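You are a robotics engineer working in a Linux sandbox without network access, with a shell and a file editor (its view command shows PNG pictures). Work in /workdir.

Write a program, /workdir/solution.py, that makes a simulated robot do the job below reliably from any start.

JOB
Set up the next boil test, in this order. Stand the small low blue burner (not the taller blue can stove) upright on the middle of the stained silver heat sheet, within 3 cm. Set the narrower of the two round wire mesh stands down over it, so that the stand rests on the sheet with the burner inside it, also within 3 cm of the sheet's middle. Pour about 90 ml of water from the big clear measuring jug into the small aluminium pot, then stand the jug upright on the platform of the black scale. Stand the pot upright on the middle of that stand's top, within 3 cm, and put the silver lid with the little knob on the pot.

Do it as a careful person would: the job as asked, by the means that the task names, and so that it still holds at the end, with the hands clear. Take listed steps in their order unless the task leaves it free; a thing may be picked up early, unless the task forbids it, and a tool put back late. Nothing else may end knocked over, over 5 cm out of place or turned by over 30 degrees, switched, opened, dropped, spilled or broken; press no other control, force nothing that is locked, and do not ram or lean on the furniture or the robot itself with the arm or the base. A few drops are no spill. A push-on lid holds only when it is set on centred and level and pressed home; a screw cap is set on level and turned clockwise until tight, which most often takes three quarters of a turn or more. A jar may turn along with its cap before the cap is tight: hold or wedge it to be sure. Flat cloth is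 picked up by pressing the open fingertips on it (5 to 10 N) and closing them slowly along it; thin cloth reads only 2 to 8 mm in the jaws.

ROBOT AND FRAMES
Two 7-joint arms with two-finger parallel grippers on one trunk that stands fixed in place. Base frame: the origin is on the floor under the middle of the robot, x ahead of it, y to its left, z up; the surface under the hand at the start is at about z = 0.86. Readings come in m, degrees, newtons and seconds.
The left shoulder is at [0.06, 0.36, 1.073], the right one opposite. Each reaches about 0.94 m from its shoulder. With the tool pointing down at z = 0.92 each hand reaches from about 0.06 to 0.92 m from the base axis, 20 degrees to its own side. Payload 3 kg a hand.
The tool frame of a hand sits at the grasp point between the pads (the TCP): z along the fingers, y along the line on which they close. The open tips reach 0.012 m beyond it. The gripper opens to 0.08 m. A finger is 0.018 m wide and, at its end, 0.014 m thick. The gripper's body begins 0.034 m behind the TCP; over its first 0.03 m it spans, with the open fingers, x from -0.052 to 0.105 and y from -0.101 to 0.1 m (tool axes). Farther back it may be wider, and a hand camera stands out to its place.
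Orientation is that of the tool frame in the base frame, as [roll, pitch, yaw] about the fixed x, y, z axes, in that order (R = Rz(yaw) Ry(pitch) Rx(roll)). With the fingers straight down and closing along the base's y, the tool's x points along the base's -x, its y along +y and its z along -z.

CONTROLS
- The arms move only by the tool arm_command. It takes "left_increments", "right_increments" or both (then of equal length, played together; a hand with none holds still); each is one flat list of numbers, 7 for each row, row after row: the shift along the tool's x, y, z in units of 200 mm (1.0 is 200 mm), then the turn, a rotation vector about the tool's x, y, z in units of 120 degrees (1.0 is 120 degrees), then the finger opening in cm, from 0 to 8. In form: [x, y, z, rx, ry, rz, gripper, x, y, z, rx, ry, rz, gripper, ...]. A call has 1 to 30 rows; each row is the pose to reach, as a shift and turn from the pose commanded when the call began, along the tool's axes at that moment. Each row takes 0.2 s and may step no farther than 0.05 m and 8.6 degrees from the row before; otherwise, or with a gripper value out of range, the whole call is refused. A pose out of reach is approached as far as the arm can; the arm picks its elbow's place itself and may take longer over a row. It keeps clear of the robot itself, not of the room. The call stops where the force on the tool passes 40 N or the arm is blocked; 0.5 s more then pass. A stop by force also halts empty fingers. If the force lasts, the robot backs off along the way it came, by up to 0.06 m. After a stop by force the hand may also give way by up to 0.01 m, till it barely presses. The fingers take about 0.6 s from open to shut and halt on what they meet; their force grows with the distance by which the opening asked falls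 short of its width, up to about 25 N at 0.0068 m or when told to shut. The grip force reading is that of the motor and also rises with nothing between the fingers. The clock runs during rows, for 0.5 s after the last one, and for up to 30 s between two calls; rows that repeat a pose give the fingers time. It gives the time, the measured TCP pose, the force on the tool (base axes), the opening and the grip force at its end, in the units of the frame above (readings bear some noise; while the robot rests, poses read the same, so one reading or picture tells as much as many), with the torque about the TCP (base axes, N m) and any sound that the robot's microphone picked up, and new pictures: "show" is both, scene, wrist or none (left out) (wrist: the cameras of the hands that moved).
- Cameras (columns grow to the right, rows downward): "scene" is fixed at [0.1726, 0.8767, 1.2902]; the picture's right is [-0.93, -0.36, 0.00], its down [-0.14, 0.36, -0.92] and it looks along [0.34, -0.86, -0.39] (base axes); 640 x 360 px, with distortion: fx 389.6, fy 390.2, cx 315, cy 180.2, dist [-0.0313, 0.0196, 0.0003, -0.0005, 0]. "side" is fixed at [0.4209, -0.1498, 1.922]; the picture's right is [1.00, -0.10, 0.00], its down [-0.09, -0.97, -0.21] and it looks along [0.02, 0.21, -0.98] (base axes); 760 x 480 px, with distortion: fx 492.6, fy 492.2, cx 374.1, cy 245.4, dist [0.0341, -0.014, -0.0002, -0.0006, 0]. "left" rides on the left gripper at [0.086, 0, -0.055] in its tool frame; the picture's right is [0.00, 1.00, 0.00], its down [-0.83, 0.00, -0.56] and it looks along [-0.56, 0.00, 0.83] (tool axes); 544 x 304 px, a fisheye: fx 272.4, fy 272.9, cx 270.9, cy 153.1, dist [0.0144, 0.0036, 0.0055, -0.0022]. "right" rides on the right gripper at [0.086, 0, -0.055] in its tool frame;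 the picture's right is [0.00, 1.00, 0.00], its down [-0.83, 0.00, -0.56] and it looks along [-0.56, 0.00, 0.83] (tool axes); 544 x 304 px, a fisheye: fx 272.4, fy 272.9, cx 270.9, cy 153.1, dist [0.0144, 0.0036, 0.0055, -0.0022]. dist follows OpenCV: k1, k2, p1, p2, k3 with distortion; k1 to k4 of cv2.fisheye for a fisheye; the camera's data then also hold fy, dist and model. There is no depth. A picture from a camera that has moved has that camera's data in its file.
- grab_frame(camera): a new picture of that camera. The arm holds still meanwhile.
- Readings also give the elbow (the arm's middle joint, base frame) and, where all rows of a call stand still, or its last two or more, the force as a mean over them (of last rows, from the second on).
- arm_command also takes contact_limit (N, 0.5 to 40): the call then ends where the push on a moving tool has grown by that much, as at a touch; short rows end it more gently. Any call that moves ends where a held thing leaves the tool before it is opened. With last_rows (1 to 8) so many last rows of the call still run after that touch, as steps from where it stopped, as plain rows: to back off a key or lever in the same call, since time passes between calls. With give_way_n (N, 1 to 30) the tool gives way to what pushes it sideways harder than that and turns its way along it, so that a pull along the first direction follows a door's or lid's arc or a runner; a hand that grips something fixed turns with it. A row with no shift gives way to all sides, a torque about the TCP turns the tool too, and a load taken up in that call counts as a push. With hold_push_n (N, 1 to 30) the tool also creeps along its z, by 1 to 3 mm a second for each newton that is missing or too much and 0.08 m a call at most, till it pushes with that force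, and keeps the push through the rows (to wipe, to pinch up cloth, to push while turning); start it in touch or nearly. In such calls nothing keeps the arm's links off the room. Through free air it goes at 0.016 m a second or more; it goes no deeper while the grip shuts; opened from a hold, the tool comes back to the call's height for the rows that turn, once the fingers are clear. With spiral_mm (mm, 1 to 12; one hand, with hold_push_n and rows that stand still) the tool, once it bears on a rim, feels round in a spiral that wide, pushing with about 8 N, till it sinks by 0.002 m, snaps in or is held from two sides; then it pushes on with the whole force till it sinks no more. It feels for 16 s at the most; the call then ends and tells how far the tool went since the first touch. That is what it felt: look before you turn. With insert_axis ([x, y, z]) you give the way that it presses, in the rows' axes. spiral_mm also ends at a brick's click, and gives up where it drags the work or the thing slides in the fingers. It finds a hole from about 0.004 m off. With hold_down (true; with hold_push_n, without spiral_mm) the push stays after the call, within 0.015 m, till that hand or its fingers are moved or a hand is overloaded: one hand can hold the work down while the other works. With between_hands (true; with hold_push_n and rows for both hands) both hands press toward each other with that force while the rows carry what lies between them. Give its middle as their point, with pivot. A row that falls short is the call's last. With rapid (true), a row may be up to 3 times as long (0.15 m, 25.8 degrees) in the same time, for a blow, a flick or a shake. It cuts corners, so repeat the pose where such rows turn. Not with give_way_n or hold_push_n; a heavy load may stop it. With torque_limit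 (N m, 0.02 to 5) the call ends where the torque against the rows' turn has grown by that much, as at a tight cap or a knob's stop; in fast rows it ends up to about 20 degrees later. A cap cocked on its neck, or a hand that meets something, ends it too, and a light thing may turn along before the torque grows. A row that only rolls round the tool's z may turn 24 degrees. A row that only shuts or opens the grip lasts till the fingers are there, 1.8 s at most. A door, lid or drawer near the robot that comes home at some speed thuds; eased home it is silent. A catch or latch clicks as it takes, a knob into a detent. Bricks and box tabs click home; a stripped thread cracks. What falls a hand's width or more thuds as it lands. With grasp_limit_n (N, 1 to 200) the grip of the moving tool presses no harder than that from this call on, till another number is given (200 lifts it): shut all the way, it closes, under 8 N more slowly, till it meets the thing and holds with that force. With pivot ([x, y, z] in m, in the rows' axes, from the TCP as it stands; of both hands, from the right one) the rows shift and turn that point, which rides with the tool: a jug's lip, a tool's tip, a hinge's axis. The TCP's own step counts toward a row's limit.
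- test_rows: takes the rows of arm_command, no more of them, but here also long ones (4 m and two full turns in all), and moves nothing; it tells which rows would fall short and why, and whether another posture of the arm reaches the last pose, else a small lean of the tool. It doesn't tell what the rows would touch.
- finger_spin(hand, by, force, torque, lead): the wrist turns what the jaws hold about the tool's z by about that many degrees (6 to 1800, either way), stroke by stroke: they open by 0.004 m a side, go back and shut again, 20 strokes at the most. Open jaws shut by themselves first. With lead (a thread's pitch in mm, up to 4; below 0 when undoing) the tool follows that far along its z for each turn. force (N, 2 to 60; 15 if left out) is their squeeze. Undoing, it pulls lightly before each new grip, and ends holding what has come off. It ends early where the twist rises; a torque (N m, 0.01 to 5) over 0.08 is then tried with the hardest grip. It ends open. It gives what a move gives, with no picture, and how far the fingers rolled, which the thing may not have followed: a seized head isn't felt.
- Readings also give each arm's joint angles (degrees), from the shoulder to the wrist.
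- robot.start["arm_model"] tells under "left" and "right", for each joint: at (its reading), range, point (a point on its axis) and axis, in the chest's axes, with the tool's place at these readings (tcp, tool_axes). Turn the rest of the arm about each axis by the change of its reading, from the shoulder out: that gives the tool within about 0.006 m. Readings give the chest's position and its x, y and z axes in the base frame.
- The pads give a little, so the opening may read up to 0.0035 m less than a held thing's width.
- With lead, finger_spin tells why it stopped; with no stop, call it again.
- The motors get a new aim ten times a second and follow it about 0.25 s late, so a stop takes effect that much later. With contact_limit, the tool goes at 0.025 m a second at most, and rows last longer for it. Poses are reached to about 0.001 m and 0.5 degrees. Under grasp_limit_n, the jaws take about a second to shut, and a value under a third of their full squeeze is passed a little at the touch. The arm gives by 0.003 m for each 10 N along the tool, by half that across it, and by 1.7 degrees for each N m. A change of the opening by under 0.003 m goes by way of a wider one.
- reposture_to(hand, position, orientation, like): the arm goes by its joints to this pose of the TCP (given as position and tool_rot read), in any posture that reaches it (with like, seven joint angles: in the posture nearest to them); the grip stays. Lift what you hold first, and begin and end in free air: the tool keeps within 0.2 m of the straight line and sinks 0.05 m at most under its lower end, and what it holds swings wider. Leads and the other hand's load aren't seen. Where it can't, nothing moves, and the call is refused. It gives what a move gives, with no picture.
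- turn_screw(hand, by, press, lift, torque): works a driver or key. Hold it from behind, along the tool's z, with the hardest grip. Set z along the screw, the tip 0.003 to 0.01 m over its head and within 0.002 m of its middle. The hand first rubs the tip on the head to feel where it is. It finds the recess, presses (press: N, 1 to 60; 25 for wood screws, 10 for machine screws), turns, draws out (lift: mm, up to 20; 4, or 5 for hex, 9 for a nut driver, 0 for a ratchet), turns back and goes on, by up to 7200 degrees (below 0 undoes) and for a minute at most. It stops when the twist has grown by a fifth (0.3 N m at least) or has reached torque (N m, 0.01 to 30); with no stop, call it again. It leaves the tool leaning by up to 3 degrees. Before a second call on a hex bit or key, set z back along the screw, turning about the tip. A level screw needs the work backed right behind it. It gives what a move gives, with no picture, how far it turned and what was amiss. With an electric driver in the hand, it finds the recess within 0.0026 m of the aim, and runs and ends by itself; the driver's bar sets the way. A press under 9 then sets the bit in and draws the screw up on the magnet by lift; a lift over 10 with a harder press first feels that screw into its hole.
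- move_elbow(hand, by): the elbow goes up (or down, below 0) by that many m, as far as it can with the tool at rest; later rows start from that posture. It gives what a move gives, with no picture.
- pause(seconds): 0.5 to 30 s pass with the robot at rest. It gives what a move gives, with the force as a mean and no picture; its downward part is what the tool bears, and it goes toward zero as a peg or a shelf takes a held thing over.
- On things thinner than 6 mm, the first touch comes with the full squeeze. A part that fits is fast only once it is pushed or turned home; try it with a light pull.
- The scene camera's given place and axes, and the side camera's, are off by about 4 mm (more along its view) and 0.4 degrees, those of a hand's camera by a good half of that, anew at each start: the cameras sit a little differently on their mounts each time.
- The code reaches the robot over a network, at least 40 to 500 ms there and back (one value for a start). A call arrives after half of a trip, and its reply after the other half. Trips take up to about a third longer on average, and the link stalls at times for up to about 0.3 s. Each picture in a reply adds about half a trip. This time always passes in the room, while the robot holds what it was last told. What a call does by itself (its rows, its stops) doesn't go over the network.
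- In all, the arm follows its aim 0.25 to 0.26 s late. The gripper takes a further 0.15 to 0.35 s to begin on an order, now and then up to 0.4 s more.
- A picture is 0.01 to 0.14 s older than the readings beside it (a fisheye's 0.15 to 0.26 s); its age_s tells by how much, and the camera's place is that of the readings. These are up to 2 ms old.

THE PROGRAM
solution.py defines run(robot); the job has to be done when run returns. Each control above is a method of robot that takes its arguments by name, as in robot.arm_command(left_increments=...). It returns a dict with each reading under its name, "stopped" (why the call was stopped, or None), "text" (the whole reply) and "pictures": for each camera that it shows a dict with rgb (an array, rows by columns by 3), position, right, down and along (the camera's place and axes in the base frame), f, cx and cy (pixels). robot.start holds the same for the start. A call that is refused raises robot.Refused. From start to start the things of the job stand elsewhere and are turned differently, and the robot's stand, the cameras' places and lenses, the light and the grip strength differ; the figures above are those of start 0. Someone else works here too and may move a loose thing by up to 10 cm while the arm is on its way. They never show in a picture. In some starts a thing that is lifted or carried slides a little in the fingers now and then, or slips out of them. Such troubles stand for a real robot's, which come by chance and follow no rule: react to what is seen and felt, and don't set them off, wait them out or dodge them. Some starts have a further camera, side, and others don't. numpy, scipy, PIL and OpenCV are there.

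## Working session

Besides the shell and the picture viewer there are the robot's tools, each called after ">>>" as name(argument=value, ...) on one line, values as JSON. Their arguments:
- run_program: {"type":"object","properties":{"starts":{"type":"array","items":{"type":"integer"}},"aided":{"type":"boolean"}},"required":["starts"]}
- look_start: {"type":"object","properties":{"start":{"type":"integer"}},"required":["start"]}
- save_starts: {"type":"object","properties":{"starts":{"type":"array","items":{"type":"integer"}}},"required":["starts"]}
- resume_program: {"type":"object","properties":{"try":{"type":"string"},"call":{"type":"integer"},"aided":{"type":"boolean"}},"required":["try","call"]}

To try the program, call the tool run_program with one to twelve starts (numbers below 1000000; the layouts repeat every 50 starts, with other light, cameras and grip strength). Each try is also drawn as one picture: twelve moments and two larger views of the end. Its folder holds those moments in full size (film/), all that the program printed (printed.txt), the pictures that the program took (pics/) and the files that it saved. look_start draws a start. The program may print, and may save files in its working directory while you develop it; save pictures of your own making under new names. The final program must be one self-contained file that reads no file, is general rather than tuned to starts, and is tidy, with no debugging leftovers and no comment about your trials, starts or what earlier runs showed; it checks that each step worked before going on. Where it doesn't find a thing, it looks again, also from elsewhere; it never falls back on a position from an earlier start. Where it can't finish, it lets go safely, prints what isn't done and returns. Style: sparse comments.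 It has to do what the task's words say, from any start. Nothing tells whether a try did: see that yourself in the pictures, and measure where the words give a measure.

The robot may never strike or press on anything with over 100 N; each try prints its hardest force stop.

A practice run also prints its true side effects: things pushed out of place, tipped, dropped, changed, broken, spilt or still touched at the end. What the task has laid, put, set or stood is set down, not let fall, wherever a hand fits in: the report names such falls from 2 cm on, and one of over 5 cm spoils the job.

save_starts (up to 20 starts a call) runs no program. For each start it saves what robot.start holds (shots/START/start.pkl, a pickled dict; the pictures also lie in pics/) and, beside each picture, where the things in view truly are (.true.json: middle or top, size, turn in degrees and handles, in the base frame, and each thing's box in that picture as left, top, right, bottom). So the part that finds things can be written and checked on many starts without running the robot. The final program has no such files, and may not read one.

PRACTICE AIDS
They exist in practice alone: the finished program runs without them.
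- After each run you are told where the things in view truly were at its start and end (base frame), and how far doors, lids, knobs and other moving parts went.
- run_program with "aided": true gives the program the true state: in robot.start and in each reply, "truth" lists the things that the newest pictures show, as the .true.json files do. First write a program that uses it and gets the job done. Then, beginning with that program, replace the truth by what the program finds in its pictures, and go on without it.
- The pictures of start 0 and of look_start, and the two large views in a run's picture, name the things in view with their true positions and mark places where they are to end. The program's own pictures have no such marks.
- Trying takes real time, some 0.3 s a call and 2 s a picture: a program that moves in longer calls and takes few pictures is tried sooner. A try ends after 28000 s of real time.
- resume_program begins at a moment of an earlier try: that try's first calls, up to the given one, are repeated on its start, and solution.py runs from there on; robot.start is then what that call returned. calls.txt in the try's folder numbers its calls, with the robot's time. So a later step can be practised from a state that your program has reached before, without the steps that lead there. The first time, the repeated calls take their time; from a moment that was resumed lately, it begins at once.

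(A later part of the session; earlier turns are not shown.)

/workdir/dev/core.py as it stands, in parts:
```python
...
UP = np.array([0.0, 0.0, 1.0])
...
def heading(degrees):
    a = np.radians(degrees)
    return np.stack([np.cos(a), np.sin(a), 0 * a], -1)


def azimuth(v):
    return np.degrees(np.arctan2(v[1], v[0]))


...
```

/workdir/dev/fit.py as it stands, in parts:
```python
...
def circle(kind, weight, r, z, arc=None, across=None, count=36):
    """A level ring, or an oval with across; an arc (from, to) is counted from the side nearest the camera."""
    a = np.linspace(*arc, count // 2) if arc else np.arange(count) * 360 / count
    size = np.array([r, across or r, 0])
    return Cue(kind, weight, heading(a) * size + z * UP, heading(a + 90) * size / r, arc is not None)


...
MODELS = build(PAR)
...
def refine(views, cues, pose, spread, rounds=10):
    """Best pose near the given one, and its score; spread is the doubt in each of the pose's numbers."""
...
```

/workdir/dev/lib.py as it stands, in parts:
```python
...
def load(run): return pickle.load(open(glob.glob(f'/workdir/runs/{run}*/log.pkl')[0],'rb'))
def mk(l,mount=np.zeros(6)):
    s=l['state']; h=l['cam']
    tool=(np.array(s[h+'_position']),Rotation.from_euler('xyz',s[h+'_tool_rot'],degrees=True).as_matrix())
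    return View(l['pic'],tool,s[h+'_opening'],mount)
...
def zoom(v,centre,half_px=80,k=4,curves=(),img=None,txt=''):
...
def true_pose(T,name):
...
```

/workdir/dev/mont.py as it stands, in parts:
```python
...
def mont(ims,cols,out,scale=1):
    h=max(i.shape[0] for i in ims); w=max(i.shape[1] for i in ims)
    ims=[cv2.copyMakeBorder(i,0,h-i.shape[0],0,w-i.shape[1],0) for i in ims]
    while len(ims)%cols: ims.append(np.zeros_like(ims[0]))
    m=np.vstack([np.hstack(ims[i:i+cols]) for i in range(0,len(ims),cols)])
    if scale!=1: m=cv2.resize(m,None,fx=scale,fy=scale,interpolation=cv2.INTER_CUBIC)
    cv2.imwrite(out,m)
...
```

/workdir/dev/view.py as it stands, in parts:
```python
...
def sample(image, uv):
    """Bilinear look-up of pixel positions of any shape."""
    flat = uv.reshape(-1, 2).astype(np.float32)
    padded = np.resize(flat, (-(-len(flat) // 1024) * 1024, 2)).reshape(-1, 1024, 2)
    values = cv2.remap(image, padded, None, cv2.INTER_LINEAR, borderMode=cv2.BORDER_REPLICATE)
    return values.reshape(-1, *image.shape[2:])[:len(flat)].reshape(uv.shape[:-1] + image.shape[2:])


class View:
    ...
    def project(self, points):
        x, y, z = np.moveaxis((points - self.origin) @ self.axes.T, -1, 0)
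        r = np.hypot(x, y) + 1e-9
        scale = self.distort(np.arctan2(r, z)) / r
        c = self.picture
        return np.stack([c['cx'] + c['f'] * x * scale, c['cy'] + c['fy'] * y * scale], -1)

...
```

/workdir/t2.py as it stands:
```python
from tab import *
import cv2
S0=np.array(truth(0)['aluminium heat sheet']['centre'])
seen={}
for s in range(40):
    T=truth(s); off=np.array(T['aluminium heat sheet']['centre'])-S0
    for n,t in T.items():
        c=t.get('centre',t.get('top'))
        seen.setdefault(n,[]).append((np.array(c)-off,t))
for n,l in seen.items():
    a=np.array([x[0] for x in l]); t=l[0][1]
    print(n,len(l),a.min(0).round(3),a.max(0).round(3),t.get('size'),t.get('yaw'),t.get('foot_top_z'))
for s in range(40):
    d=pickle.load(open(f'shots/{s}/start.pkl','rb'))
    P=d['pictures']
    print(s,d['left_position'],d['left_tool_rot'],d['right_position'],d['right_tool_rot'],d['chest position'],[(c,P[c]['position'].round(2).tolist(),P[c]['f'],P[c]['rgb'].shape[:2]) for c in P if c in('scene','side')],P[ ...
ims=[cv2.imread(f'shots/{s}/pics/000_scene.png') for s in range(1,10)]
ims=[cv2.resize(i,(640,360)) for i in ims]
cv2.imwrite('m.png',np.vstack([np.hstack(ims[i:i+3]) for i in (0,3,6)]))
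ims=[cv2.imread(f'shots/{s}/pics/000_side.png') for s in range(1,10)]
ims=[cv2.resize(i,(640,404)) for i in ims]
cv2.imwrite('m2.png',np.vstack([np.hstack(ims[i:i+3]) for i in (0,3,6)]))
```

```bash
cd /workdir; cat dev/view.py; cat dev/fit.py; cat dev/lib.py; cat dev/t2.py
```

```text
# Pictures

def blur(image, sigma):
    return cv2.GaussianBlur(image, (0, 0), sigma)


def sample(image, uv):
    """Bilinear look-up of pixel positions of any shape."""
    flat = uv.reshape(-1, 2).astype(np.float32)
    padded = np.resize(flat, (-(-len(flat) // 1024) * 1024, 2)).reshape(-1, 1024, 2)
    values = cv2.remap(image, padded, None, cv2.INTER_LINEAR, borderMode=cv2.BORDER_REPLICATE)
    return values.reshape(-1, *image.shape[2:])[:len(flat)].reshape(uv.shape[:-1] + image.shape[2:])


class View:
    """A wrist camera's picture with its geometry and colour cues."""

    def __init__(self, picture, tool, opening, mount):
        self.picture, self.tool = picture, tool
        self.remount(mount)
        logs = np.log(picture['rgb'].astype(np.float32) + 12)
        red, blue = blur(logs[..., 0] - logs[..., 1], 1), blur(logs[..., 2] - logs[..., 1], 1)
        self.light = blur(logs.mean(2), 0.6)
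        self.free = np.zeros(red.shape, np.uint8)
        self.free[2:-2, 2:-2] = 1
        for side in (-1, 1):
            half = opening / 2
            corners = np.array([(x, side * (half + y), z) for x in (-0.011, 0.011) for y, z in
                                ((-0.002, 0.013), (0.015, 0.013), (-0.002, -0.006), (0.026, -0.018), (0.012, -0.034), (0.03, -0.034))])
            cv2.fillConvexPoly(self.free, cv2.convexHull(self.project(tool[0] + corners @ tool[1].T).astype(np.int32)), 0)
        self.free = self.free.astype(np.float32)
        wood = red > np.percentile(red, 80)
        self.wood_light = np.median(self.light[wood])
        self.red, self.blue = red - np.median(red[wood]), blue - np.median(blue[wood])
        self.wiry = blur(np.minimum(cv2.morphologyEx(self.light, cv2.MORPH_BLACKHAT, np.ones((5, 5))), 0.06), 2)
        self.colour = np.dstack([self.light, 2 * self.red, 2 * self.blue])

    def remount(self, mount):
        """Applies a correction (shift in m, turn in degrees) to the camera's stated place."""
        axes = np.array([self.picture[k] for k in ('right', 'down', 'along')])
        self.origin = self.picture['position'] + mount[:3] @ axes
        self.axes = turn(mount[3:], 1) @ axes

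    def distort(self, theta):
        return theta * np.polyval([*self.picture['dist'][::-1], 1], theta * theta)

    def project(self, points):
        x, y, z = np.moveaxis((points - self.origin) @ self.axes.T, -1, 0)
        r = np.hypot(x, y) + 1e-9
        scale = self.distort(np.arctan2(r, z)) / r
        c = self.picture
        return np.stack([c['cx'] + c['f'] * x * scale, c['cy'] + c['fy'] * y * scale], -1)

    def on_plane(self, uv, z):
        c = self.picture
        xy = (uv - [c['cx'], c['cy']]) / [c['f'], c['fy']]
        bent = norm(xy) + 1e-9
        theta = bent
        for _ in range(6):
            theta = theta * bent / self.distort(theta)
        rays = np.concatenate([xy * (np.sin(theta) / bent)[..., None], np.cos(theta)[..., None]], -1) @ self.axes
        return self.origin + rays * ((z - self.origin[2]) / rays[..., 2])[..., None]


def calibrate(views, height):
    """The mount correction that makes the bench's grain agree between the views; height(points) is the surface."""
    middle = np.mean([v.on_plane(np.array([v.picture['cx'], v.picture['cy']]), TABLE) for v in views], 0)
    span = np.arange(-0.25, 0.25, 0.001)
    grid = middle + np.stack(np.broadcast_arrays(span[None], span[:, None], 0.0), -1)
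    maps = []
    for v in views:
        uv = v.project(grid)
        grain = sample(v.light, uv)
        grain = blur(grain, 1.2) - blur(grain, 5)
        grain /= np.sqrt(blur(grain ** 2, 10)) + 0.004
        usable = (sample(v.free, uv) > 0.99) & (norm(grid - v.origin) < 1.7 * (v.origin[2] - TABLE))
        maps.append((np.clip(128 + 40 * grain, 0, 255).astype(np.uint8), cv2.erode(usable.astype(np.uint8), np.ones((21, 21)))))
    pairs = []
    for i, j in zip(*np.triu_indices(len(views), 1)):
        a = cv2.goodFeaturesToTrack(maps[i][0], 300, 0.05, 10, mask=maps[i][1] & maps[j][1], blockSize=13)
        if a is None:
            continue
        b, *_ = cv2.calcOpticalFlowPyrLK(maps[i][0], maps[j][0], a, None, winSize=(25, 25), maxLevel=1)
        a, b = a[:, 0], b[:, 0]
        alike = np.array([cv2.matchTemplate(*(cv2.getRectSubPix(maps[k][0], (25, 25), tuple(map(float, c))) for k, c in ((i, p), (j, q))),
                                            cv2.TM_CCOEFF_NORMED)[0, 0] for p, q in zip(a, b)])
        keep = (alike > 0.75) & (norm(a - b) < 12)
        a, b = (middle + np.pad(span[0] + 0.001 * c[keep], ((0, 0), (0, 1))) for c in (a, b))
        pairs.append((views[i], views[i].project(a), views[j], views[j].project(b), height(a)))

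    def misfit(mount):
        for v in views:
            v.remount(mount)
        gaps = [(v.on_plane(p, z) - w.on_plane(q, z))[:, :2].ravel() / 0.0005 for v, p, w, q, z in pairs]
        return np.concatenate([*gaps, mount / np.repeat([0.002, 0.25], 3)])

    mount = np.zeros(6)
    for scale in (4, 0.7):
        mount = least_squares(misfit, mount, loss='cauchy', f_scale=scale, x_scale=np.repeat([0.002, 0.25], 3)).x
    r = misfit(mount)
    calibrate.info = [len(p[1]) for p in pairs], np.median(np.abs(r)) * 0.5
    return mount


# Models of the things: curves and patches that a picture has to show

@dataclass
class Cue:
    kind: str
    weight: float
    points: np.ndarray
    along: np.ndarray = None
    facing: bool = False


def circle(kind, weight, r, z, arc=None, across=None, count=36):
    """A level ring, or an oval with across; an arc (from, to) is counted from the side nearest the camera."""
    a = np.linspace(*arc, count // 2) if arc else np.arange(count) * 360 / count
    size = np.array([r, across or r, 0])
    return Cue(kind, weight, heading(a) * size + z * UP, heading(a + 90) * size / r, arc is not None)


def lines(kind, weight, ends, count=8, facing=False):
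    ends = np.array(ends, float)
    share = (np.arange(count)[:, None, None] + 0.5) / count
    way = ends[:, 1] - ends[:, 0]
    return Cue(kind, weight, (ends[:, 0] + share * way).reshape(-1, 3), np.tile(way / norm(way)[:, None], (count, 1)), facing)


def both_sides(a, b):
    return [(a, b), (np.multiply(a, [1, -1, 1]), np.multiply(b, [1, -1, 1]))]


def border(corners, z):
    corners = [(x, y, z) for x, y in corners]
    return list(zip(corners, corners[1:] + corners[:1]))


SHEET_CORNERS = [(-0.119, 0.180), (-0.119, -0.189), (0.118, -0.137), (0.118, -0.022), (0.056, 0.180)]
SCALE_CORNERS = [(0.058, 0.060), (-0.107, 0.060), (-0.107, -0.060), (0.058, -0.060)]
DISPLAY_CORNERS = [(-0.067, 0.026), (-0.091, 0.026), (-0.091, -0.026), (-0.067, -0.026)]


PATCHES = ('grey', 'wood', 'blue', 'brown', 'black', 'wiry', 'smooth')


def build(P):
  return {
    'sheet': [lines('edge', 2, border(SHEET_CORNERS, 0), 12),
              lines('grey', 1, border(np.multiply(SHEET_CORNERS, 0.9), 0)),
              lines('wood', 1, border(np.multiply(SHEET_CORNERS, 1.1), 0))],
    'scale': [lines('edge', 1, border(SCALE_CORNERS, -0.002)), lines('edge', 1, border(DISPLAY_CORNERS, -0.002), 4),
              lines('grey', 1, border(np.multiply(SCALE_CORNERS, 0.85), 0)),
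              lines('wood', 1, border(np.multiply(SCALE_CORNERS, 1.4), -0.018))],
    'burner': [circle('edge', 1, *P['b1']), circle('edge', 1.5, *P['b2']), circle('edge', 0.7, *P['b3'], (-70, 70)),
               circle('black', 0.5, 0.010, 0.021, count=10), circle('grey', 0.5, 0.020, 0.021, count=12),
               circle('blue', 0.7, 0.0235, 0.008, (-50, 50), count=12)],
    'lid': [circle('edge', 2.5, *P['l1']), circle('edge', 0.7, *P['l2'], (70, 290)),
            circle('grey', 0.7, 0.027, 0.004, count=16), circle('brown', 1, 0.003, 0.02, count=6)],
    'pot': [circle('bright', 3, *P['p1'], count=60), circle('edge', 1, *P['p2'], (-70, 70)),
            circle('edge', 0.7, *P['p3'], count=48), circle('grey', 1, 0.025, 0.058, count=12), circle('smooth', 1, 0.031, 0.045, (130, 230), count=12)],
    'handle': [lines('edge', 1, both_sides((0.034, 0.004, 0.049), (0.047, 0.004, 0.042))
                     + both_sides((0.047, 0.004, 0.042), (0.047, 0.004, 0.025)))],
    'stand': [circle('line', 1, a, z, across=b, count=48) for a, b, z in (P['s1'], P['s2'], P['s3'], P['s4'])],
    'jug': [circle('tint', 2, *P['j1'], count=48), circle('tint', 1, *P['j2'], (-75, 75)),
            circle('grey', 1, 0.04, 0.042, count=16), circle('faint', 1, *P['j3'], count=48)],
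    'grip': [lines('tint', 2, both_sides((0.060, 0.0098, 0.135), (0.092, 0.0098, 0.135))),
             lines('tint', 1, both_sides((0.093, 0.0098, 0.12), (0.093, 0.0098, 0.035))),
             lines('faint', 1, both_sides((-0.070, 0.006, 0.145), (-0.048, 0.034, 0.145)))],
  }
PAR = dict(b1=[0.0247, 0.0195], b2=[0.0147, 0.022], b3=[0.0239, 0.001], l1=[0.0337, 0.0032], l2=[0.0068, 0.0193], p1=[0.0322, 0.058], p2=[0.0321, 0.0003], p3=[0.0333, 0.0577],
           s1=[0.0351, 0.0274, 0.0007], s2=[0.0346, 0.027, 0.0123], s3=[0.034, 0.0269, 0.024], s4=[0.0335, 0.0267, 0.0357], j1=[0.0513, 0.0438], j2=[0.0505, 0.004], j3=[0.0586, 0.145])
MODELS = build(PAR)


def response(view, kind, uv, across):
    """How well the picture shows the cue at these pixels, from 0 to 1."""
    if kind in ('grey', 'wood'):
        grey = np.clip(-sample(view.red, uv) / 0.12 - 0.8, 0, 1)
        return grey if kind == 'grey' else 1 - grey
    if kind == 'blue':
        return np.clip(sample(view.blue, uv) / 0.25 - 1, 0, 1)
    if kind == 'brown':
        return np.clip(-sample(view.blue, uv) / 0.1 - 0.3, 0, 1)
    if kind == 'black':
        return np.clip((view.wood_light - sample(view.light, uv)) / 0.4 - 0.7, 0, 1)
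    if kind in ('wiry', 'smooth'):
        wiry = np.clip(sample(view.wiry, uv) / 0.015, 0, 1)
        return wiry if kind == 'wiry' else 1 - wiry
    lengthwise = across[..., ::-1] * [1, -1]
    if kind in ('edge', 'tint'):
        image, scale = (view.colour, 0.15) if kind == 'edge' else (view.red[..., None], 0.03)
        step, rough = (norm(np.atleast_3d(sample(image, uv + d) - sample(image, uv - d))) for d in (across, lengthwise))
        value = np.maximum(step - rough, 0) / scale
    else:
        image = {'bright': view.light, 'line': -view.light, 'faint': view.light - 3 * view.red}[kind]
        middle = sample(image, uv)
        a, b, c, d = (middle - sample(image, uv + k * way) for way in (across, lengthwise) for k in (-1.6, 1.6))
        value = np.maximum(a + b - (0.5 if kind == 'bright' else 1) * abs(a - b) - 0.5 * abs(c + d), 0) / 0.04
    return value / (1 + value)


def score(views, cues, poses, reach=1.0):
    """Geometric mean of the cues' responses for each pose: x, y, z, yaw, and leans about x and y."""
    lean = Rotation.from_rotvec(np.pad(poses[:, 4:], ((0, 0), (0, 1))), degrees=True).as_matrix()
    total = 0
    for cue in cues:
        shown, seen = 0.008, 0.08
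        for view in views:
            yaw = azimuth(np.einsum('kji,kj->ik', lean, view.origin - poses[:, :3])) if cue.facing else poses[:, 3]
            axes = np.stack([heading(yaw), heading(yaw + 90), np.broadcast_to(UP, (len(poses), 3))], 1) @ lean.transpose(0, 2, 1)
            points = poses[:, None, :3] + cue.points @ axes
            uv = view.project(points)
            across = None
            if cue.kind not in PATCHES:
                way = view.project(points + 1e-4 * cue.along @ axes) - uv
                across = reach * way[..., ::-1] * [1, -1] / (norm(way)[..., None] + 1e-12)
            visible = sample(view.free, uv)
            shown += (visible * response(view, cue.kind, uv, across)).mean(1)
            seen += visible.mean(1)
        total += cue.weight * np.log(shown / seen + 0.03)
    return np.exp(total / sum(cue.weight for cue in cues))


def refine(views, cues, pose, spread, rounds=10):
    """Best pose near the given one, and its score; spread is the doubt in each of the pose's numbers."""
    random = np.random.default_rng(0)
    free = np.flatnonzero(spread)
    cover = np.diag(np.square(spread)[free])
    best = np.array(pose, float)
    for k in range(rounds):
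        poses = np.tile(best, (60 * len(free) + (500 if k == 0 else 0), 1))
        poses[1:, free] = random.multivariate_normal(best[free], cover, len(poses) - 1)
        scores = score(views, cues, poses, 2.0 if k < 2 else 1.4)
        top = poses[np.argsort(-scores)[:6 * len(free)]]
        gaps = (top - top[0])[:, free]
        best, cover = top[0], 0.25 * cover + 0.75 * gaps.T @ gaps / len(gaps)
    return best, scores.max()


SCANS = {'sheet': (0.02, 15, 360), 'scale': (0.012, 15, 360), 'stand': (0.003, 30, 180), 'burner': (0.004, 1, 1),
         'lid': (0.003, 1, 1), 'pot': (0.004, 1, 1), 'jug': (0.005, 1, 1)}


def detect(views, name, low, high, z):
    """Best pose of the thing between two corners on the bench, and its score."""
    step, turn_step, period = SCANS[name]
    cues = MODELS[name]
    axes = np.meshgrid(np.arange(low[0], high[0], step), np.arange(low[1], high[1], step), z, np.arange(0, period, turn_step), 0, 0)
    poses = np.stack(axes, -1).reshape(-1, 6)
    patches = [c for c in cues if c.kind in PATCHES] or [circle('wiry', 1, 0.03, h, count=8) for h in (0.008, 0.028)] + [circle('smooth', 0.5, 0.055, 0.018, count=8)]
    rough = np.concatenate([score(views, patches, part) for part in np.array_split(poses, len(poses) // 5000 + 1)])
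    poses = poses[np.argsort(-rough)[:max(3000, len(poses) // 20)]]
    spread = np.array([0.6 * step, 0.6 * step, 0, 0.5 * turn_step * (period > 1), 0, 0])
    poses = poses[np.argsort(-score(views, cues, poses, 2.0))[:200]]
    poses = np.tile(poses, (10, 1)) + 0.7 * spread * np.random.default_rng(0).normal(size=(10 * len(poses), 6))
    poses = poses[np.argsort(-score(views, cues, poses, 2.0))]
    found = []
    while len(poses) and len(found) < 3:
        found.append(refine(views, cues, poses[0], 0.7 * spread, 7))
        poses = poses[norm(poses[:, :2] - poses[0, :2]) > 0.015]
    detect.all = found
    return max(found, key=lambda f: f[1])
import sys, pickle, glob, os
_D='/workdir/dev/'
for _f in ('core.py','view.py','fit.py'):
    if os.path.exists(_D+_f): exec(compile(open(_D+_f).read(),_f,'exec'))
from mont import mont
def load(run): return pickle.load(open(glob.glob(f'/workdir/runs/{run}*/log.pkl')[0],'rb'))
def mk(l,mount=np.zeros(6)):
    s=l['state']; h=l['cam']
    tool=(np.array(s[h+'_position']),Rotation.from_euler('xyz',s[h+'_tool_rot'],degrees=True).as_matrix())
    return View(l['pic'],tool,s[h+'_opening'],mount)
def ortho(v,c,half=0.05,res=0.0004,img=None):
    sp=np.arange(-half,half,res)
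    g=np.asarray(c)+np.stack(np.broadcast_arrays(-sp[:,None],-sp[None],0.0),-1)
    return sample(v.picture['rgb'][...,::-1].copy() if img is None else img,v.project(g))
def ring(r,z,a=None):
    a=np.arange(0,360,5.0) if a is None else np.asarray(a,float)
    return r*heading(a)+z*UP
def zoom(v,centre,half_px=80,k=4,curves=(),img=None,txt=''):
    c=v.project(np.asarray(centre)); x0=int(c[0]-half_px); y0=int(c[1]-half_px)
    M=np.array([[k,0,-k*x0],[0,k,-k*y0]],float)
    im=cv2.warpAffine(v.picture['rgb'][...,::-1].copy() if img is None else img,M,(2*half_px*k,2*half_px*k),flags=cv2.INTER_CUBIC)
    cols=[(0,255,0),(0,0,255),(255,255,0),(0,255,255),(255,0,255),(255,128,0)]
    for i,P in enumerate(curves):
        for p in (v.project(P)-[x0,y0])*k: cv2.circle(im,(int(round(p[0])),int(round(p[1]))),1,cols[i%6],-1)
    cv2.putText(im,txt,(3,12),0,0.45,(0,255,255))
    return im
NAMES = {'burner': 'small blue burner', 'stand': 'small mesh pot stand', 'pot': 'aluminium pot', 'lid': 'aluminium pot lid', 'jug': 'water jug', 'scale': 'scale platform','sheet':'aluminium heat sheet'}
def true_pose(T,name):
    t=T[NAMES[name]]
    if name=='scale': return np.array([*t['top'],t['yaw']+90,0,0])
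    if name=='sheet': return np.array([t['centre'][0]+0.001,t['centre'][1]+0.0055,SHEET,t['yaw']+90,0,0])
    hh={'burner':0.011,'lid':0.0105,'pot':0.0293,'stand':0.0183,'jug':0.0723}[name]
    b=at(t['centre'],t['centre'][2]-hh); yaw=t['yaw']
    for z in (TABLE,SHEET):
        if abs(b[2]-z)<0.0009: b[2]=z
    if name=='jug': b=b-0.0145*heading(yaw)
    if name=='pot': b=b-0.0051*heading(yaw+90)-0.0018*heading(yaw); yaw+=125
    return np.array([*b,yaw,0,0])
def model_pts(v,cues,pose):
    out=[]
    lean=turn([pose[4],pose[5],0],1)
    for c in cues:
        if c.kind in PATCHES: continue
        yaw=azimuth(lean.T@(v.origin-pose[:3])) if c.facing else pose[3]
        out.append(pose[:3]+c.points@(lean@turn(UP,yaw)).T)
    return out
np.set_printoptions(precision=2,suppress=True,linewidth=200)
from lib import *
import time
MO={}
for d in sorted(glob.glob('/workdir/runs/013*')):
    L=pickle.load(open(d+'/log.pkl','rb')); T=L[-1]['truth']; sh=true_pose(T,'sheet')
    poly=(np.array(SHEET_CORNERS)+sh[:2]).astype(np.float32)
    height=lambda P: np.array([SHEET if cv2.pointPolygonTest(poly,(float(p[0]),float(p[1])),False)>0 else TABLE for p in P])
    t0=time.time(); out=d[-7:]+' '
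    ml=calibrate([mk(L[i]) for i in (0,2,8,9)],height); il=sum(calibrate.info[0])
    ml2=calibrate([mk(L[i]) for i in (0,2,8,9,10,11,12,13)],height)
    mr=calibrate([mk(L[i]) for i in (1,3,4,5)],height); ir=sum(calibrate.info[0])
    MO[d]=(ml2,mr); k=np.repeat([1000,1],3)
    print(out,'L',ml*k,il,'diff',(ml-ml2)*k,'R',mr*k,ir,round(time.time()-t0,1))
    V=[mk(l,ml if l['cam']=='left' else mr) for l in L]
    for name,idx,lo,hi in (('sheet',(0,1,2,3),(0.4,-0.2),(0.9,0.6)),('scale',(1,3),(0.2,-0.6),(0.8,0.1)),('burner',(0,2,3),(0.15,-0.3),(0.8,0.65)),('lid',(0,2,3),(0.15,-0.3),(0.8,0.65)),('jug',(1,2,3),(0.15,-0.4),(0.8,0.4)),
                           ('pot',(8,9),sh[:2]-[0.25,0.3],sh[:2]+[0.16,0.3]),('stand',(8,9),sh[:2]-[0.2,0.25],sh[:2]+[0.16,0.25])):
        tp=true_pose(T,name); t0=time.time()
        p,s=detect([V[i] for i in idx],name,lo,hi,tp[2] if name!='scale' else 0.878)
        oth=[f[1] for f in detect.all if norm(f[0][:2]-p[:2])>0.012]
        e=(p-tp); out+=f"{name} {e[0]*1000:.1f},{e[1]*1000:.1f}"+(f",{wrap(e[3],180 if name=='stand' else 360):.0f}d" if SCANS[name][2]>1 else '')+f" s{s:.2f}/{max(oth+[0]):.2f} {time.time()-t0:.0f}s | "
    print(out,flush=True)
pickle.dump(MO,open('mounts.pkl','wb'))
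```

```bash
cd /workdir/dev; time python3 t2.py; cat t4.py; cat t6.py; cat mont.py; cat ls.py
```

```text
start14  L [-4.34 -0.6  -3.49 -0.   -0.24 -0.  ] 1148 diff [ 0.07  0.03 -1.4  -0.04 -0.04 -0.02] R [-0.6   2.91 -1.87  0.07  0.03 -0.28] 1108 6.0
start14 sheet -0.1,-1.2,-0d s0.86/0.62 4s | scale -0.6,-0.4,-0d s0.89/0.00 3s | burner -1.2,-0.3 s0.76/0.00 2s | lid -2.4,-0.3 s0.75/0.35 2s | jug 0.1,-1.1 s0.60/0.32 2s | pot -0.4,-1.7 s0.57/0.34 2s | stand 1.2,0.6,2d s0.31/0.20 4s | 
start15  L [ 2.72 -0.3  -2.28  0.29 -0.22  0.03] 1088 diff [ 0.48 -0.05 -0.41 -0.01  0.05  0.01] R [-1.35 -0.66 -4.71  0.06 -0.07  0.03] 1020 5.3
start15 sheet 0.7,-1.2,-0d s0.86/0.00 3s | scale 1.4,1.1,1d s0.87/0.00 2s | burner 0.3,-0.2 s0.74/0.36 2s | lid -0.0,-0.1 s0.74/0.47 2s | jug -0.6,-0.3 s0.62/0.33 2s | pot 0.4,-1.1 s0.57/0.34 1s | stand 1.2,0.9,-0d s0.31/0.19 4s | 
start21  L [ 1.05 -0.42 -3.44  0.06 -0.17 -0.23] 1117 diff [ 0.12 -0.13 -0.18  0.01 -0.    0.01] R [ 0.89  3.88 -4.87  0.03 -0.21 -0.23] 747 4.7
start21 sheet -0.4,0.6,-0d s0.88/0.00 3s | scale -0.0,1.0,0d s0.88/0.58 2s | burner -0.5,0.7 s0.80/0.00 3s | lid -0.1,0.7 s0.72/0.39 2s | jug 0.4,2.1 s0.66/0.35 2s | pot 0.1,-0.0 s0.56/0.30 2s | stand 0.8,1.1,-2d s0.48/0.23 4s | 
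start22  L [ 0.86  0.15  2.57  0.3  -0.04  0.12] 780 diff [ 0.14 -0.21 -0.17  0.04 -0.   -0.01] R [ 0.39  2.17 -2.44 -0.13 -0.33 -0.18] 826 4.5
start22 sheet -0.4,-0.7,-0d s0.88/0.59 3s | scale 0.2,-0.4,1d s0.86/0.00 3s | burner -0.4,-0.1 s0.78/0.53 3s | lid -0.3,-0.7 s0.76/0.52 2s | jug 0.4,0.2 s0.67/0.40 2s | pot 1.1,-1.2 s0.59/0.33 1s | stand 1.2,0.1,4d s0.44/0.22 3s | 
start23  L [3.7  3.34 1.99 0.25 0.23 0.31] 1234 diff [ 0.23  0.05 -0.25 -0.03  0.03  0.02] R [ 1.77  1.05  2.67  0.05 -0.1   0.36] 1175 4.8
start23 sheet -0.2,-0.8,-0d s0.88/0.00 3s | scale 0.5,2.0,1d s0.88/0.00 2s | burner 1.1,0.6 s0.73/0.40 2s | lid -0.9,-0.9 s0.82/0.47 2s | jug 0.1,1.1 s0.66/0.45 2s | pot -0.7,-0.7 s0.60/0.34 2s | stand 0.1,0.6,-2d s0.48/0.23 4s | 
start34  L [ 0.42  0.5  -2.36  0.05  0.09  0.19] 1157 diff [ 0.06 -0.14  0.26  0.01  0.02  0.02] R [ 1.21 -2.65 -0.03  0.22 -0.02 -0.03] 1019 4.2
start34 sheet -0.6,-1.5,-0d s0.88/0.00 3s | scale -0.1,1.3,1d s0.88/0.00 2s | burner -0.1,-0.3 s0.85/0.38 2s | lid -0.2,-0.4 s0.81/0.47 2s | jug -0.7,-1.2 s0.69/0.40 2s | pot -1.0,-0.5 s0.60/0.34 1s | stand -0.2,0.8,-1d s0.46/0.22 3s | 
start35  L [ 0.03  0.91  3.75 -0.09 -0.19  0.22] 1121 diff [ 0.23  0.05 -0.08 -0.01  0.02  0.04] R [ 0.98  1.05 -3.94 -0.09 -0.06  0.42] 1075 3.8
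start35 sheet -0.1,0.2,0d s0.86/0.00 3s | scale 1.4,1.8,0d s0.89/0.00 2s | burner 0.3,-0.2 s0.80/0.31 2s | lid -0.3,-0.7 s0.80/0.35 2s | jug 0.8,2.6 s0.64/0.34 2s | pot 0.5,-1.0 s0.60/0.39 1s | stand 0.7,0.1,-2d s0.49/0.22 3s | 
start38  L [ 2.27  0.85 -3.71  0.61 -0.09 -0.  ] 1125 diff [ 0.33 -0.27  0.28  0.04  0.06  0.07] R [ 0.48 -0.65  2.75 -0.02 -0.24 -0.08] 1008 4.9
start38 sheet -0.2,-2.0,-0d s0.88/0.00 3s | scale 1.3,0.6,1d s0.88/0.00 2s | burner -0.2,-0.4 s0.82/0.38 3s | lid 0.5,-1.0 s0.80/0.44 2s | jug 0.3,-1.0 s0.65/0.33 2s | pot -0.3,-0.8 s0.59/0.34 2s | stand 0.1,0.5,-1d s0.46/0.24 5s | 
from lib import *
import time
MO=pickle.load(open('mounts.pkl','rb'))
for d,(ml,mr) in MO.items():
    L=pickle.load(open(d+'/log.pkl','rb')); T=L[-1]['truth']; sh=true_pose(T,'sheet')
    V=[mk(l,ml if l['cam']=='left' else mr) for l in L]
    o=d[-7:]
    for a,b in ((6,7),(13,14)):
        s,_=cv2.phaseCorrelate(V[a].light[20:200,100:440].copy(),V[b].light[20:200,100:440].copy(),cv2.createHanningWindow((340,180),cv2.CV_32F))
        o+=f" shift {np.hypot(*s):.1f}px {1000*norm(L[a]['pic']['position']-L[b]['pic']['position']):.1f}mm"
    for name,sets in (('stand',((8,9),(10,))),('pot',((8,9),(11,)))):
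        tp=true_pose(T,name)
        for idx in sets:
            t0=time.time()
            h=[0.2,0.25] if len(idx)>1 else [0.12,0.12]
            c=sh[:2] if len(idx)>1 else tp[:2]
            p,s=detect([V[i] for i in idx],name,c-h,c+h,tp[2])
            oth=[f[1] for f in detect.all if norm(f[0][:2]-p[:2])>0.012]
            o+=f' | {name}{idx} {s:.2f}/{max(oth+[0]):.2f} {((p-tp)[:2]*1000).round(1)} {time.time()-t0:.0f}s'
    print(o,flush=True)
from lib import *
MO=pickle.load(open('mounts.pkl','rb'))
def polar(v,p,z,r0,r1):
    a=np.arange(0,360,0.5)+p[3]; r=np.arange(r0,r1,0.0001)
    P=p[:3]+r[:,None,None]*heading(a)[None]+z*UP
    im=sample(v.picture['rgb'][...,::-1].copy(),v.project(P))
    for rr in (0.030,0.032,0.034): im[int(round((rr-r0)/0.0001)),::12]=(0,0,255)
    c=int(2*((azimuth(v.origin-p[:3])-p[3])%360)); im[:8,max(c-2,0):c+2]=(0,255,0)
    return im
ims=[];ims2=[]
L=load('012'); m=np.array([0.00054,0.00077,-0.00382,0.06,-0.11,0.21])
items=[(L[i],m) for i in (2,4,35,36,39,41)]
for d,(ml,mr) in MO.items():
    if d[-2:] in ('21','14'): L=pickle.load(open(d+'/log.pkl','rb')); items+=[(L[11],ml),(L[9],ml)]
for l,m in items:
    v=mk(l,m); p,s=refine([v],MODELS['pot'][:1],true_pose(l['truth'],'pot'),[.001,.001,0,0,0,0])
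    ims+=[polar(v,p,0.058,0.027,0.037),polar(v,p,0.001,0.027,0.037)]
    print(np.array([score([v],[c],p[None],1.4)[0] for c in MODELS['pot']]))
mont(ims,2,'../m.png')
import sys,pickle,cv2,numpy as np
def mont(ims,cols,out,scale=1):
    h=max(i.shape[0] for i in ims); w=max(i.shape[1] for i in ims)
    ims=[cv2.copyMakeBorder(i,0,h-i.shape[0],0,w-i.shape[1],0) for i in ims]
    while len(ims)%cols: ims.append(np.zeros_like(ims[0]))
    m=np.vstack([np.hstack(ims[i:i+cols]) for i in range(0,len(ims),cols)])
    if scale!=1: m=cv2.resize(m,None,fx=scale,fy=scale,interpolation=cv2.INTER_CUBIC)
    cv2.imwrite(out,m)
if __name__=='__main__':
    L=pickle.load(open(sys.argv[1]+'/log.pkl','rb'))
    idx=eval(sys.argv[2]); cols=int(sys.argv[3]); sc=float(sys.argv[4]) if len(sys.argv)>4 else 1
    ims=[]
    for i in idx:
        if i>=len(L): break
        im=L[i]['pic']['rgb'][...,::-1].copy(); cv2.putText(im,f"{i} {L[i]['tag']}",(3,12),0,0.4,(0,255,255),1); ims.append(im)
    mont(ims,cols,'/workdir/m.png',sc)
import sys,pickle
L=pickle.load(open(sys.argv[1]+'/log.pkl','rb'))
print(' | '.join(f"{i} {l['tag']} {l['cam'][0]} {l.get('t',0):.0f}" for i,l in enumerate(L)))
real	2m59.343s
user	3m18.539s
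sys	0m4.006s
```

View /workdir/start0/pics/000_side.png

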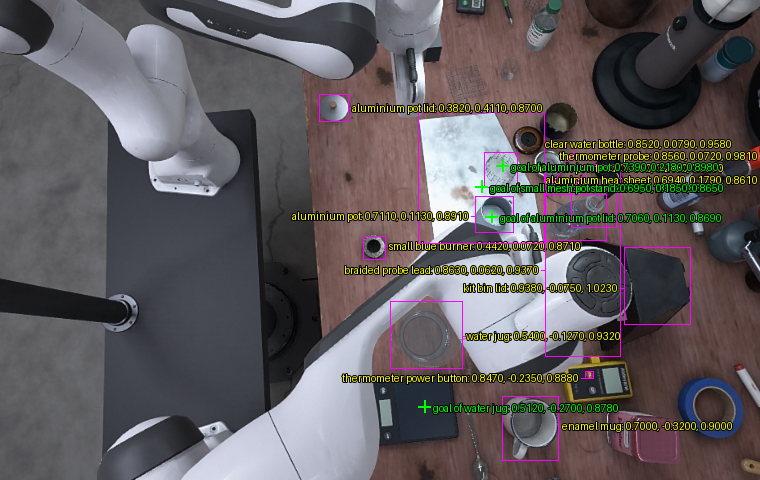

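```bash
cd /workdir/dev; cat > t7.py <<'E'
from lib import *
MO=pickle.load(open('mounts.pkl','rb'))
ims=[]
for d,(ml,mr) in MO.items():
    if d[-2:] not in ('21','14','35','23'): continue
    L=pickle.load(open(d+'/log.pkl','rb')); T=L[-1]['truth']; tp=true_pose(T,'pot')
    for i in (8,9,11):
        v=mk(L[i],ml)
        ims.append(zoom(v,tp[:3]+0.03*UP,75 if i==11 else 50,3 if i==11 else 4,txt=f'{d[-2:]} {i} yaw {tp[3]:.0f}')[:400,:400])
mont(ims,3,'../m.png',0.9)
E
python3 t7.py
```

```text
(no output)
```

View /workdir/m.png

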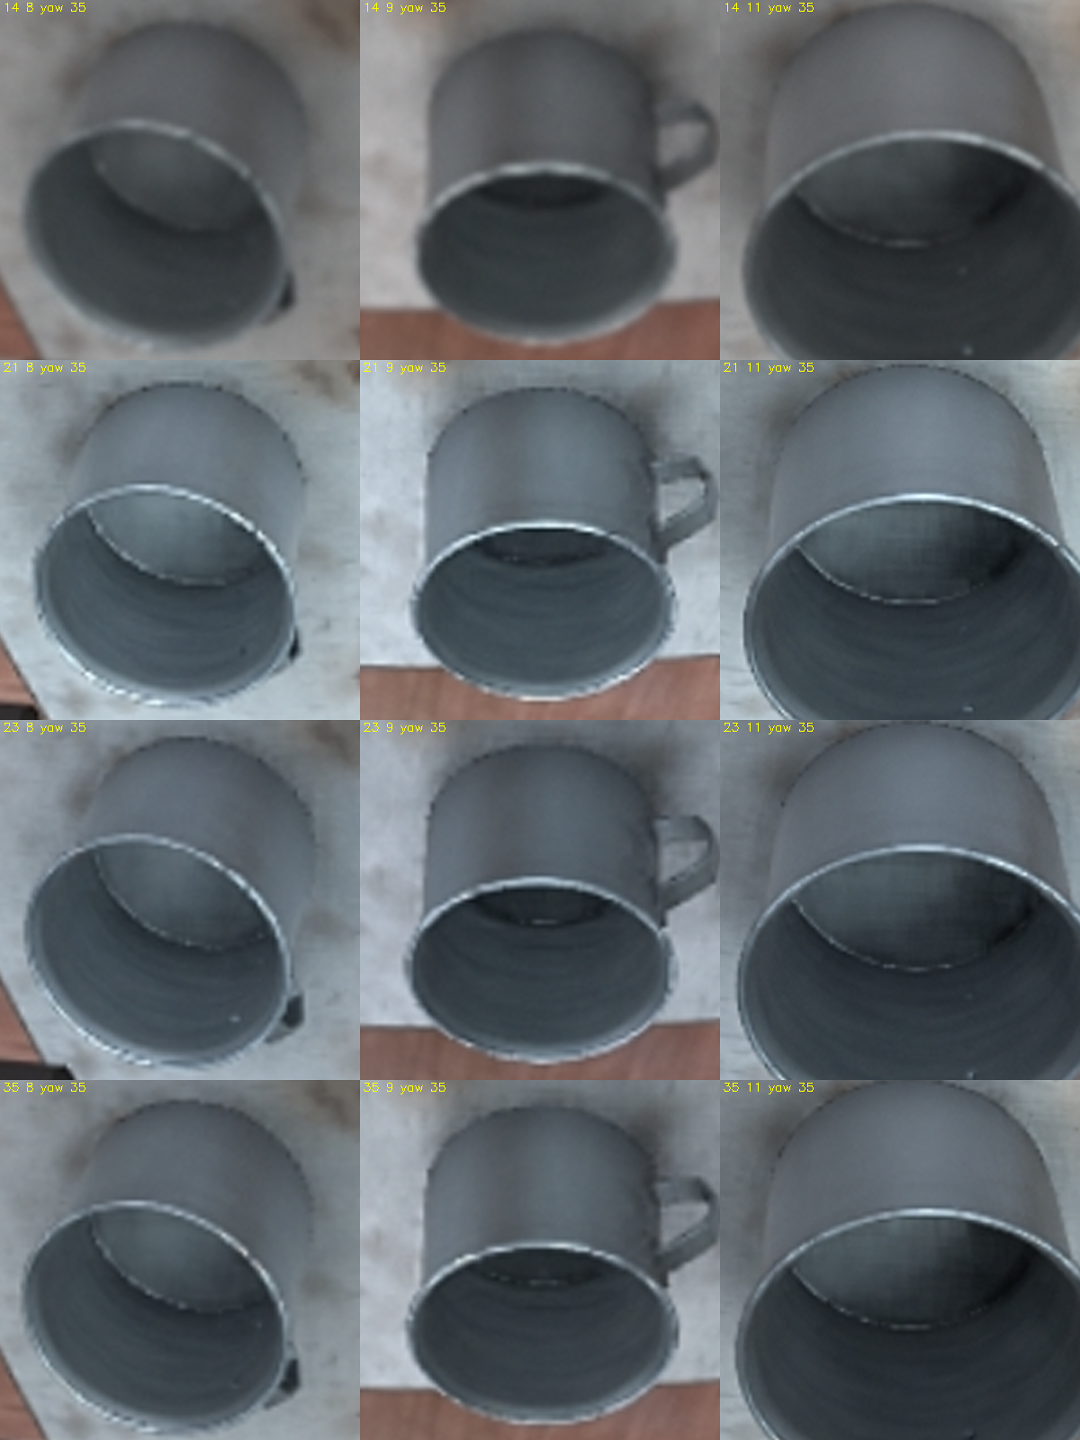

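```bash
cd /workdir/dev; cat > t8.py <<'E'
from lib import *
MO=pickle.load(open('mounts.pkl','rb'))
ims=[]
def plane(v,p,yaw,side=0):
    r=np.arange(0.025,0.060,0.0001); z=np.arange(0.065,-0.002,-0.0001)
    P=p[:3]+r[None,:,None]*heading(yaw)+z[:,None,None]*UP+side*heading(yaw+90)
    im=sample(v.picture['rgb'][...,::-1].copy(),v.project(P))
    for rr in np.arange(0.03,0.06,0.005):
        for zz in np.arange(0,0.065,0.005):
            cv2.circle(im,(int(round((rr-0.025)/0.0001)),int(round((0.065-zz)/0.0001))),1+(round(rr*1000)%10==0 and round(zz*1000)%10==0),(0,0,255),-1)
    return im
for d,(ml,mr) in MO.items():
    if d[-2:] not in ('21','35'): continue
    L=pickle.load(open(d+'/log.pkl','rb')); T=L[-1]['truth']; tp=true_pose(T,'pot')
    for i in (9,11):
        v=mk(L[i],ml); p,s=refine([v],MODELS['pot'][:1],tp,[.001,.001,0,0,0,0])
        print(azimuth(v.origin-tp[:3]),v.origin-tp[:3])
        ims.append(plane(v,p,tp[3]))
mont(ims,4,'../m.png',0.9)
E
python3 t8.py; python3 ls.py ../runs/012_start1
```

```text
99.91224152484138 [-0.03  0.18  0.23]
-169.4547161201451 [-0.09 -0.02  0.16]
99.54711633399543 [-0.03  0.18  0.22]
-168.21985536904097 [-0.08 -0.02  0.15]
0 survey l 5 | 1 survey r 5 | 2 near pot l 12 | 3 held pot l 26 | 4 near pot l 35 | 5 near burner l 44 | 6 held burner l 64 | 7 near burner l 73 | 8 near stand l 77 | 9 near stand l 79 | 10 near burner l 96 | 11 held stand l 98 | 12 near stand l 108 | 13 near jug r 117 | 14 held jug r 127 | 15 held jug r 156 | 16 near pot l 159 | 17 near pot l 165 | 18 held jug r 170 | 19 near pot l 175 | 20 near pot l 180 | 21 near pot l 185 | 22 near pot l 190 | 23 near pot l 195 | 24 near pot l 200 | 25 near pot l 204 | 26 near pot l 210 | 27 near pot l 215 | 28 near pot l 219 | 29 near pot l 224 | 30 near pot l 230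 | 31 near pot l 234 | 32 near pot l 239 | 33 held jug r 270 | 34 near jug r 292 | 35 near pot l 301 | 36 near pot l 305 | 37 near stand l 324 | 38 held pot l 327 | 39 near pot l 338 | 40 near lid l 342 | 41 near pot l 364 | 42 held lid l 367 | 43 near lid l 379
```

View /workdir/m.png

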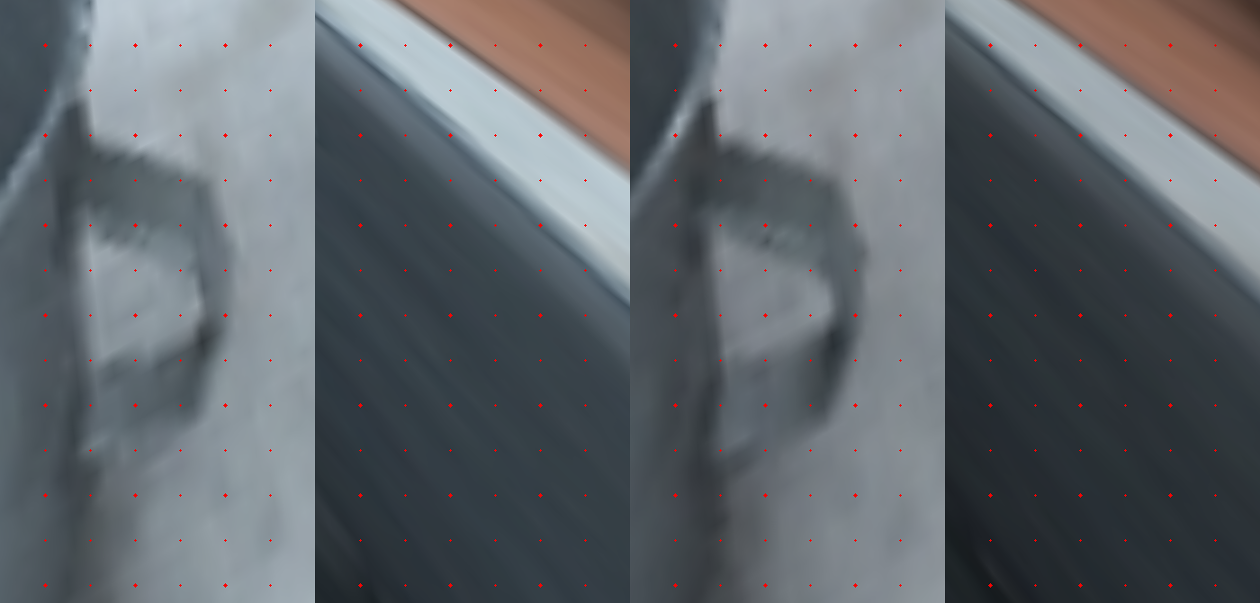

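```bash
cd /workdir/dev; cat > t9.py <<'E'
from lib import *
L=load('012'); m=np.array([0.00054,0.00077,-0.00382,0.06,-0.11,0.21])
ims=[]
for i in (4,35,36,38,39,41):
    v=mk(L[i],m); p=true_pose(L[i]['truth'],'pot')
    ims.append(zoom(v,p[:3]+0.045*UP,90,2,txt=f'{i} {(v.origin-p[:3]).round(3)}'))
mont(ims,3,'../m.png',1.2)
C=pickle.load(open('../runs/012_start1/calls.pkl','rb'))
for k,kw,r in C:
    if k=='pause' and kw['seconds']>10: print(r['text']); break
M=np.array([r['right_moment'] for k,kw,r in C if 'right_moment' in r and r['time']<105]); F=np.array([r['right_wrist_force'] for k,kw,r in C if 'right_moment' in r and r['time']<105])
print(len(M),M.mean(0)*100,M.std(0)*100,F.mean(0),F.std(0))
E
python3 t9.py
```

```text
time: 148.7
left_position: [0.2991, 0.4198, 1.1204]
left_tool_rot: [-179.8, 0.0, 150.1]
left_wrist_force: [-1.0, -0.2, -0.5]
left_mean force: [0.05, 0.05, -0.01]
left_moment: [0.0, 0.02, 0.0]
left_opening: 0.0697
left_finger_force: 0.1
left_joint angles: [-5.4, -60.6, -6.5, 158.5, -5.6, 82.1, -37.7]
left_elbow: [-0.1763, 0.3482, 1.3001]
right_position: [0.4832, 0.0413, 1.0051]
right_tool_rot: [-179.9, -0.3, 153.8]
right_wrist_force: [0.4, -0.3, -4.6]
right_mean force: [-0.01, 0.03, -4.55]
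right_moment: [0.31, -0.15, -0.02]
right_opening: 0.0481
right_finger_force: 28.2
right_joint angles: [18.5, 11.0, 26.0, 115.8, -5.6, 54.6, 73.5]
right_elbow: [0.1763, -0.2817, 1.369]
chest position: [0.0002, 0.0, 1.0731]
chest axes: [[1.0, 0.0, -0.0001], [0.0, 1.0, 0.0], [0.0001, 0.0, 1.0]]
42 [ 0.36 -0.05 -0.36] [1.9  1.75 1.84] [-0.02  0.08  0.02] [0.54 0.49 0.5 ]
```

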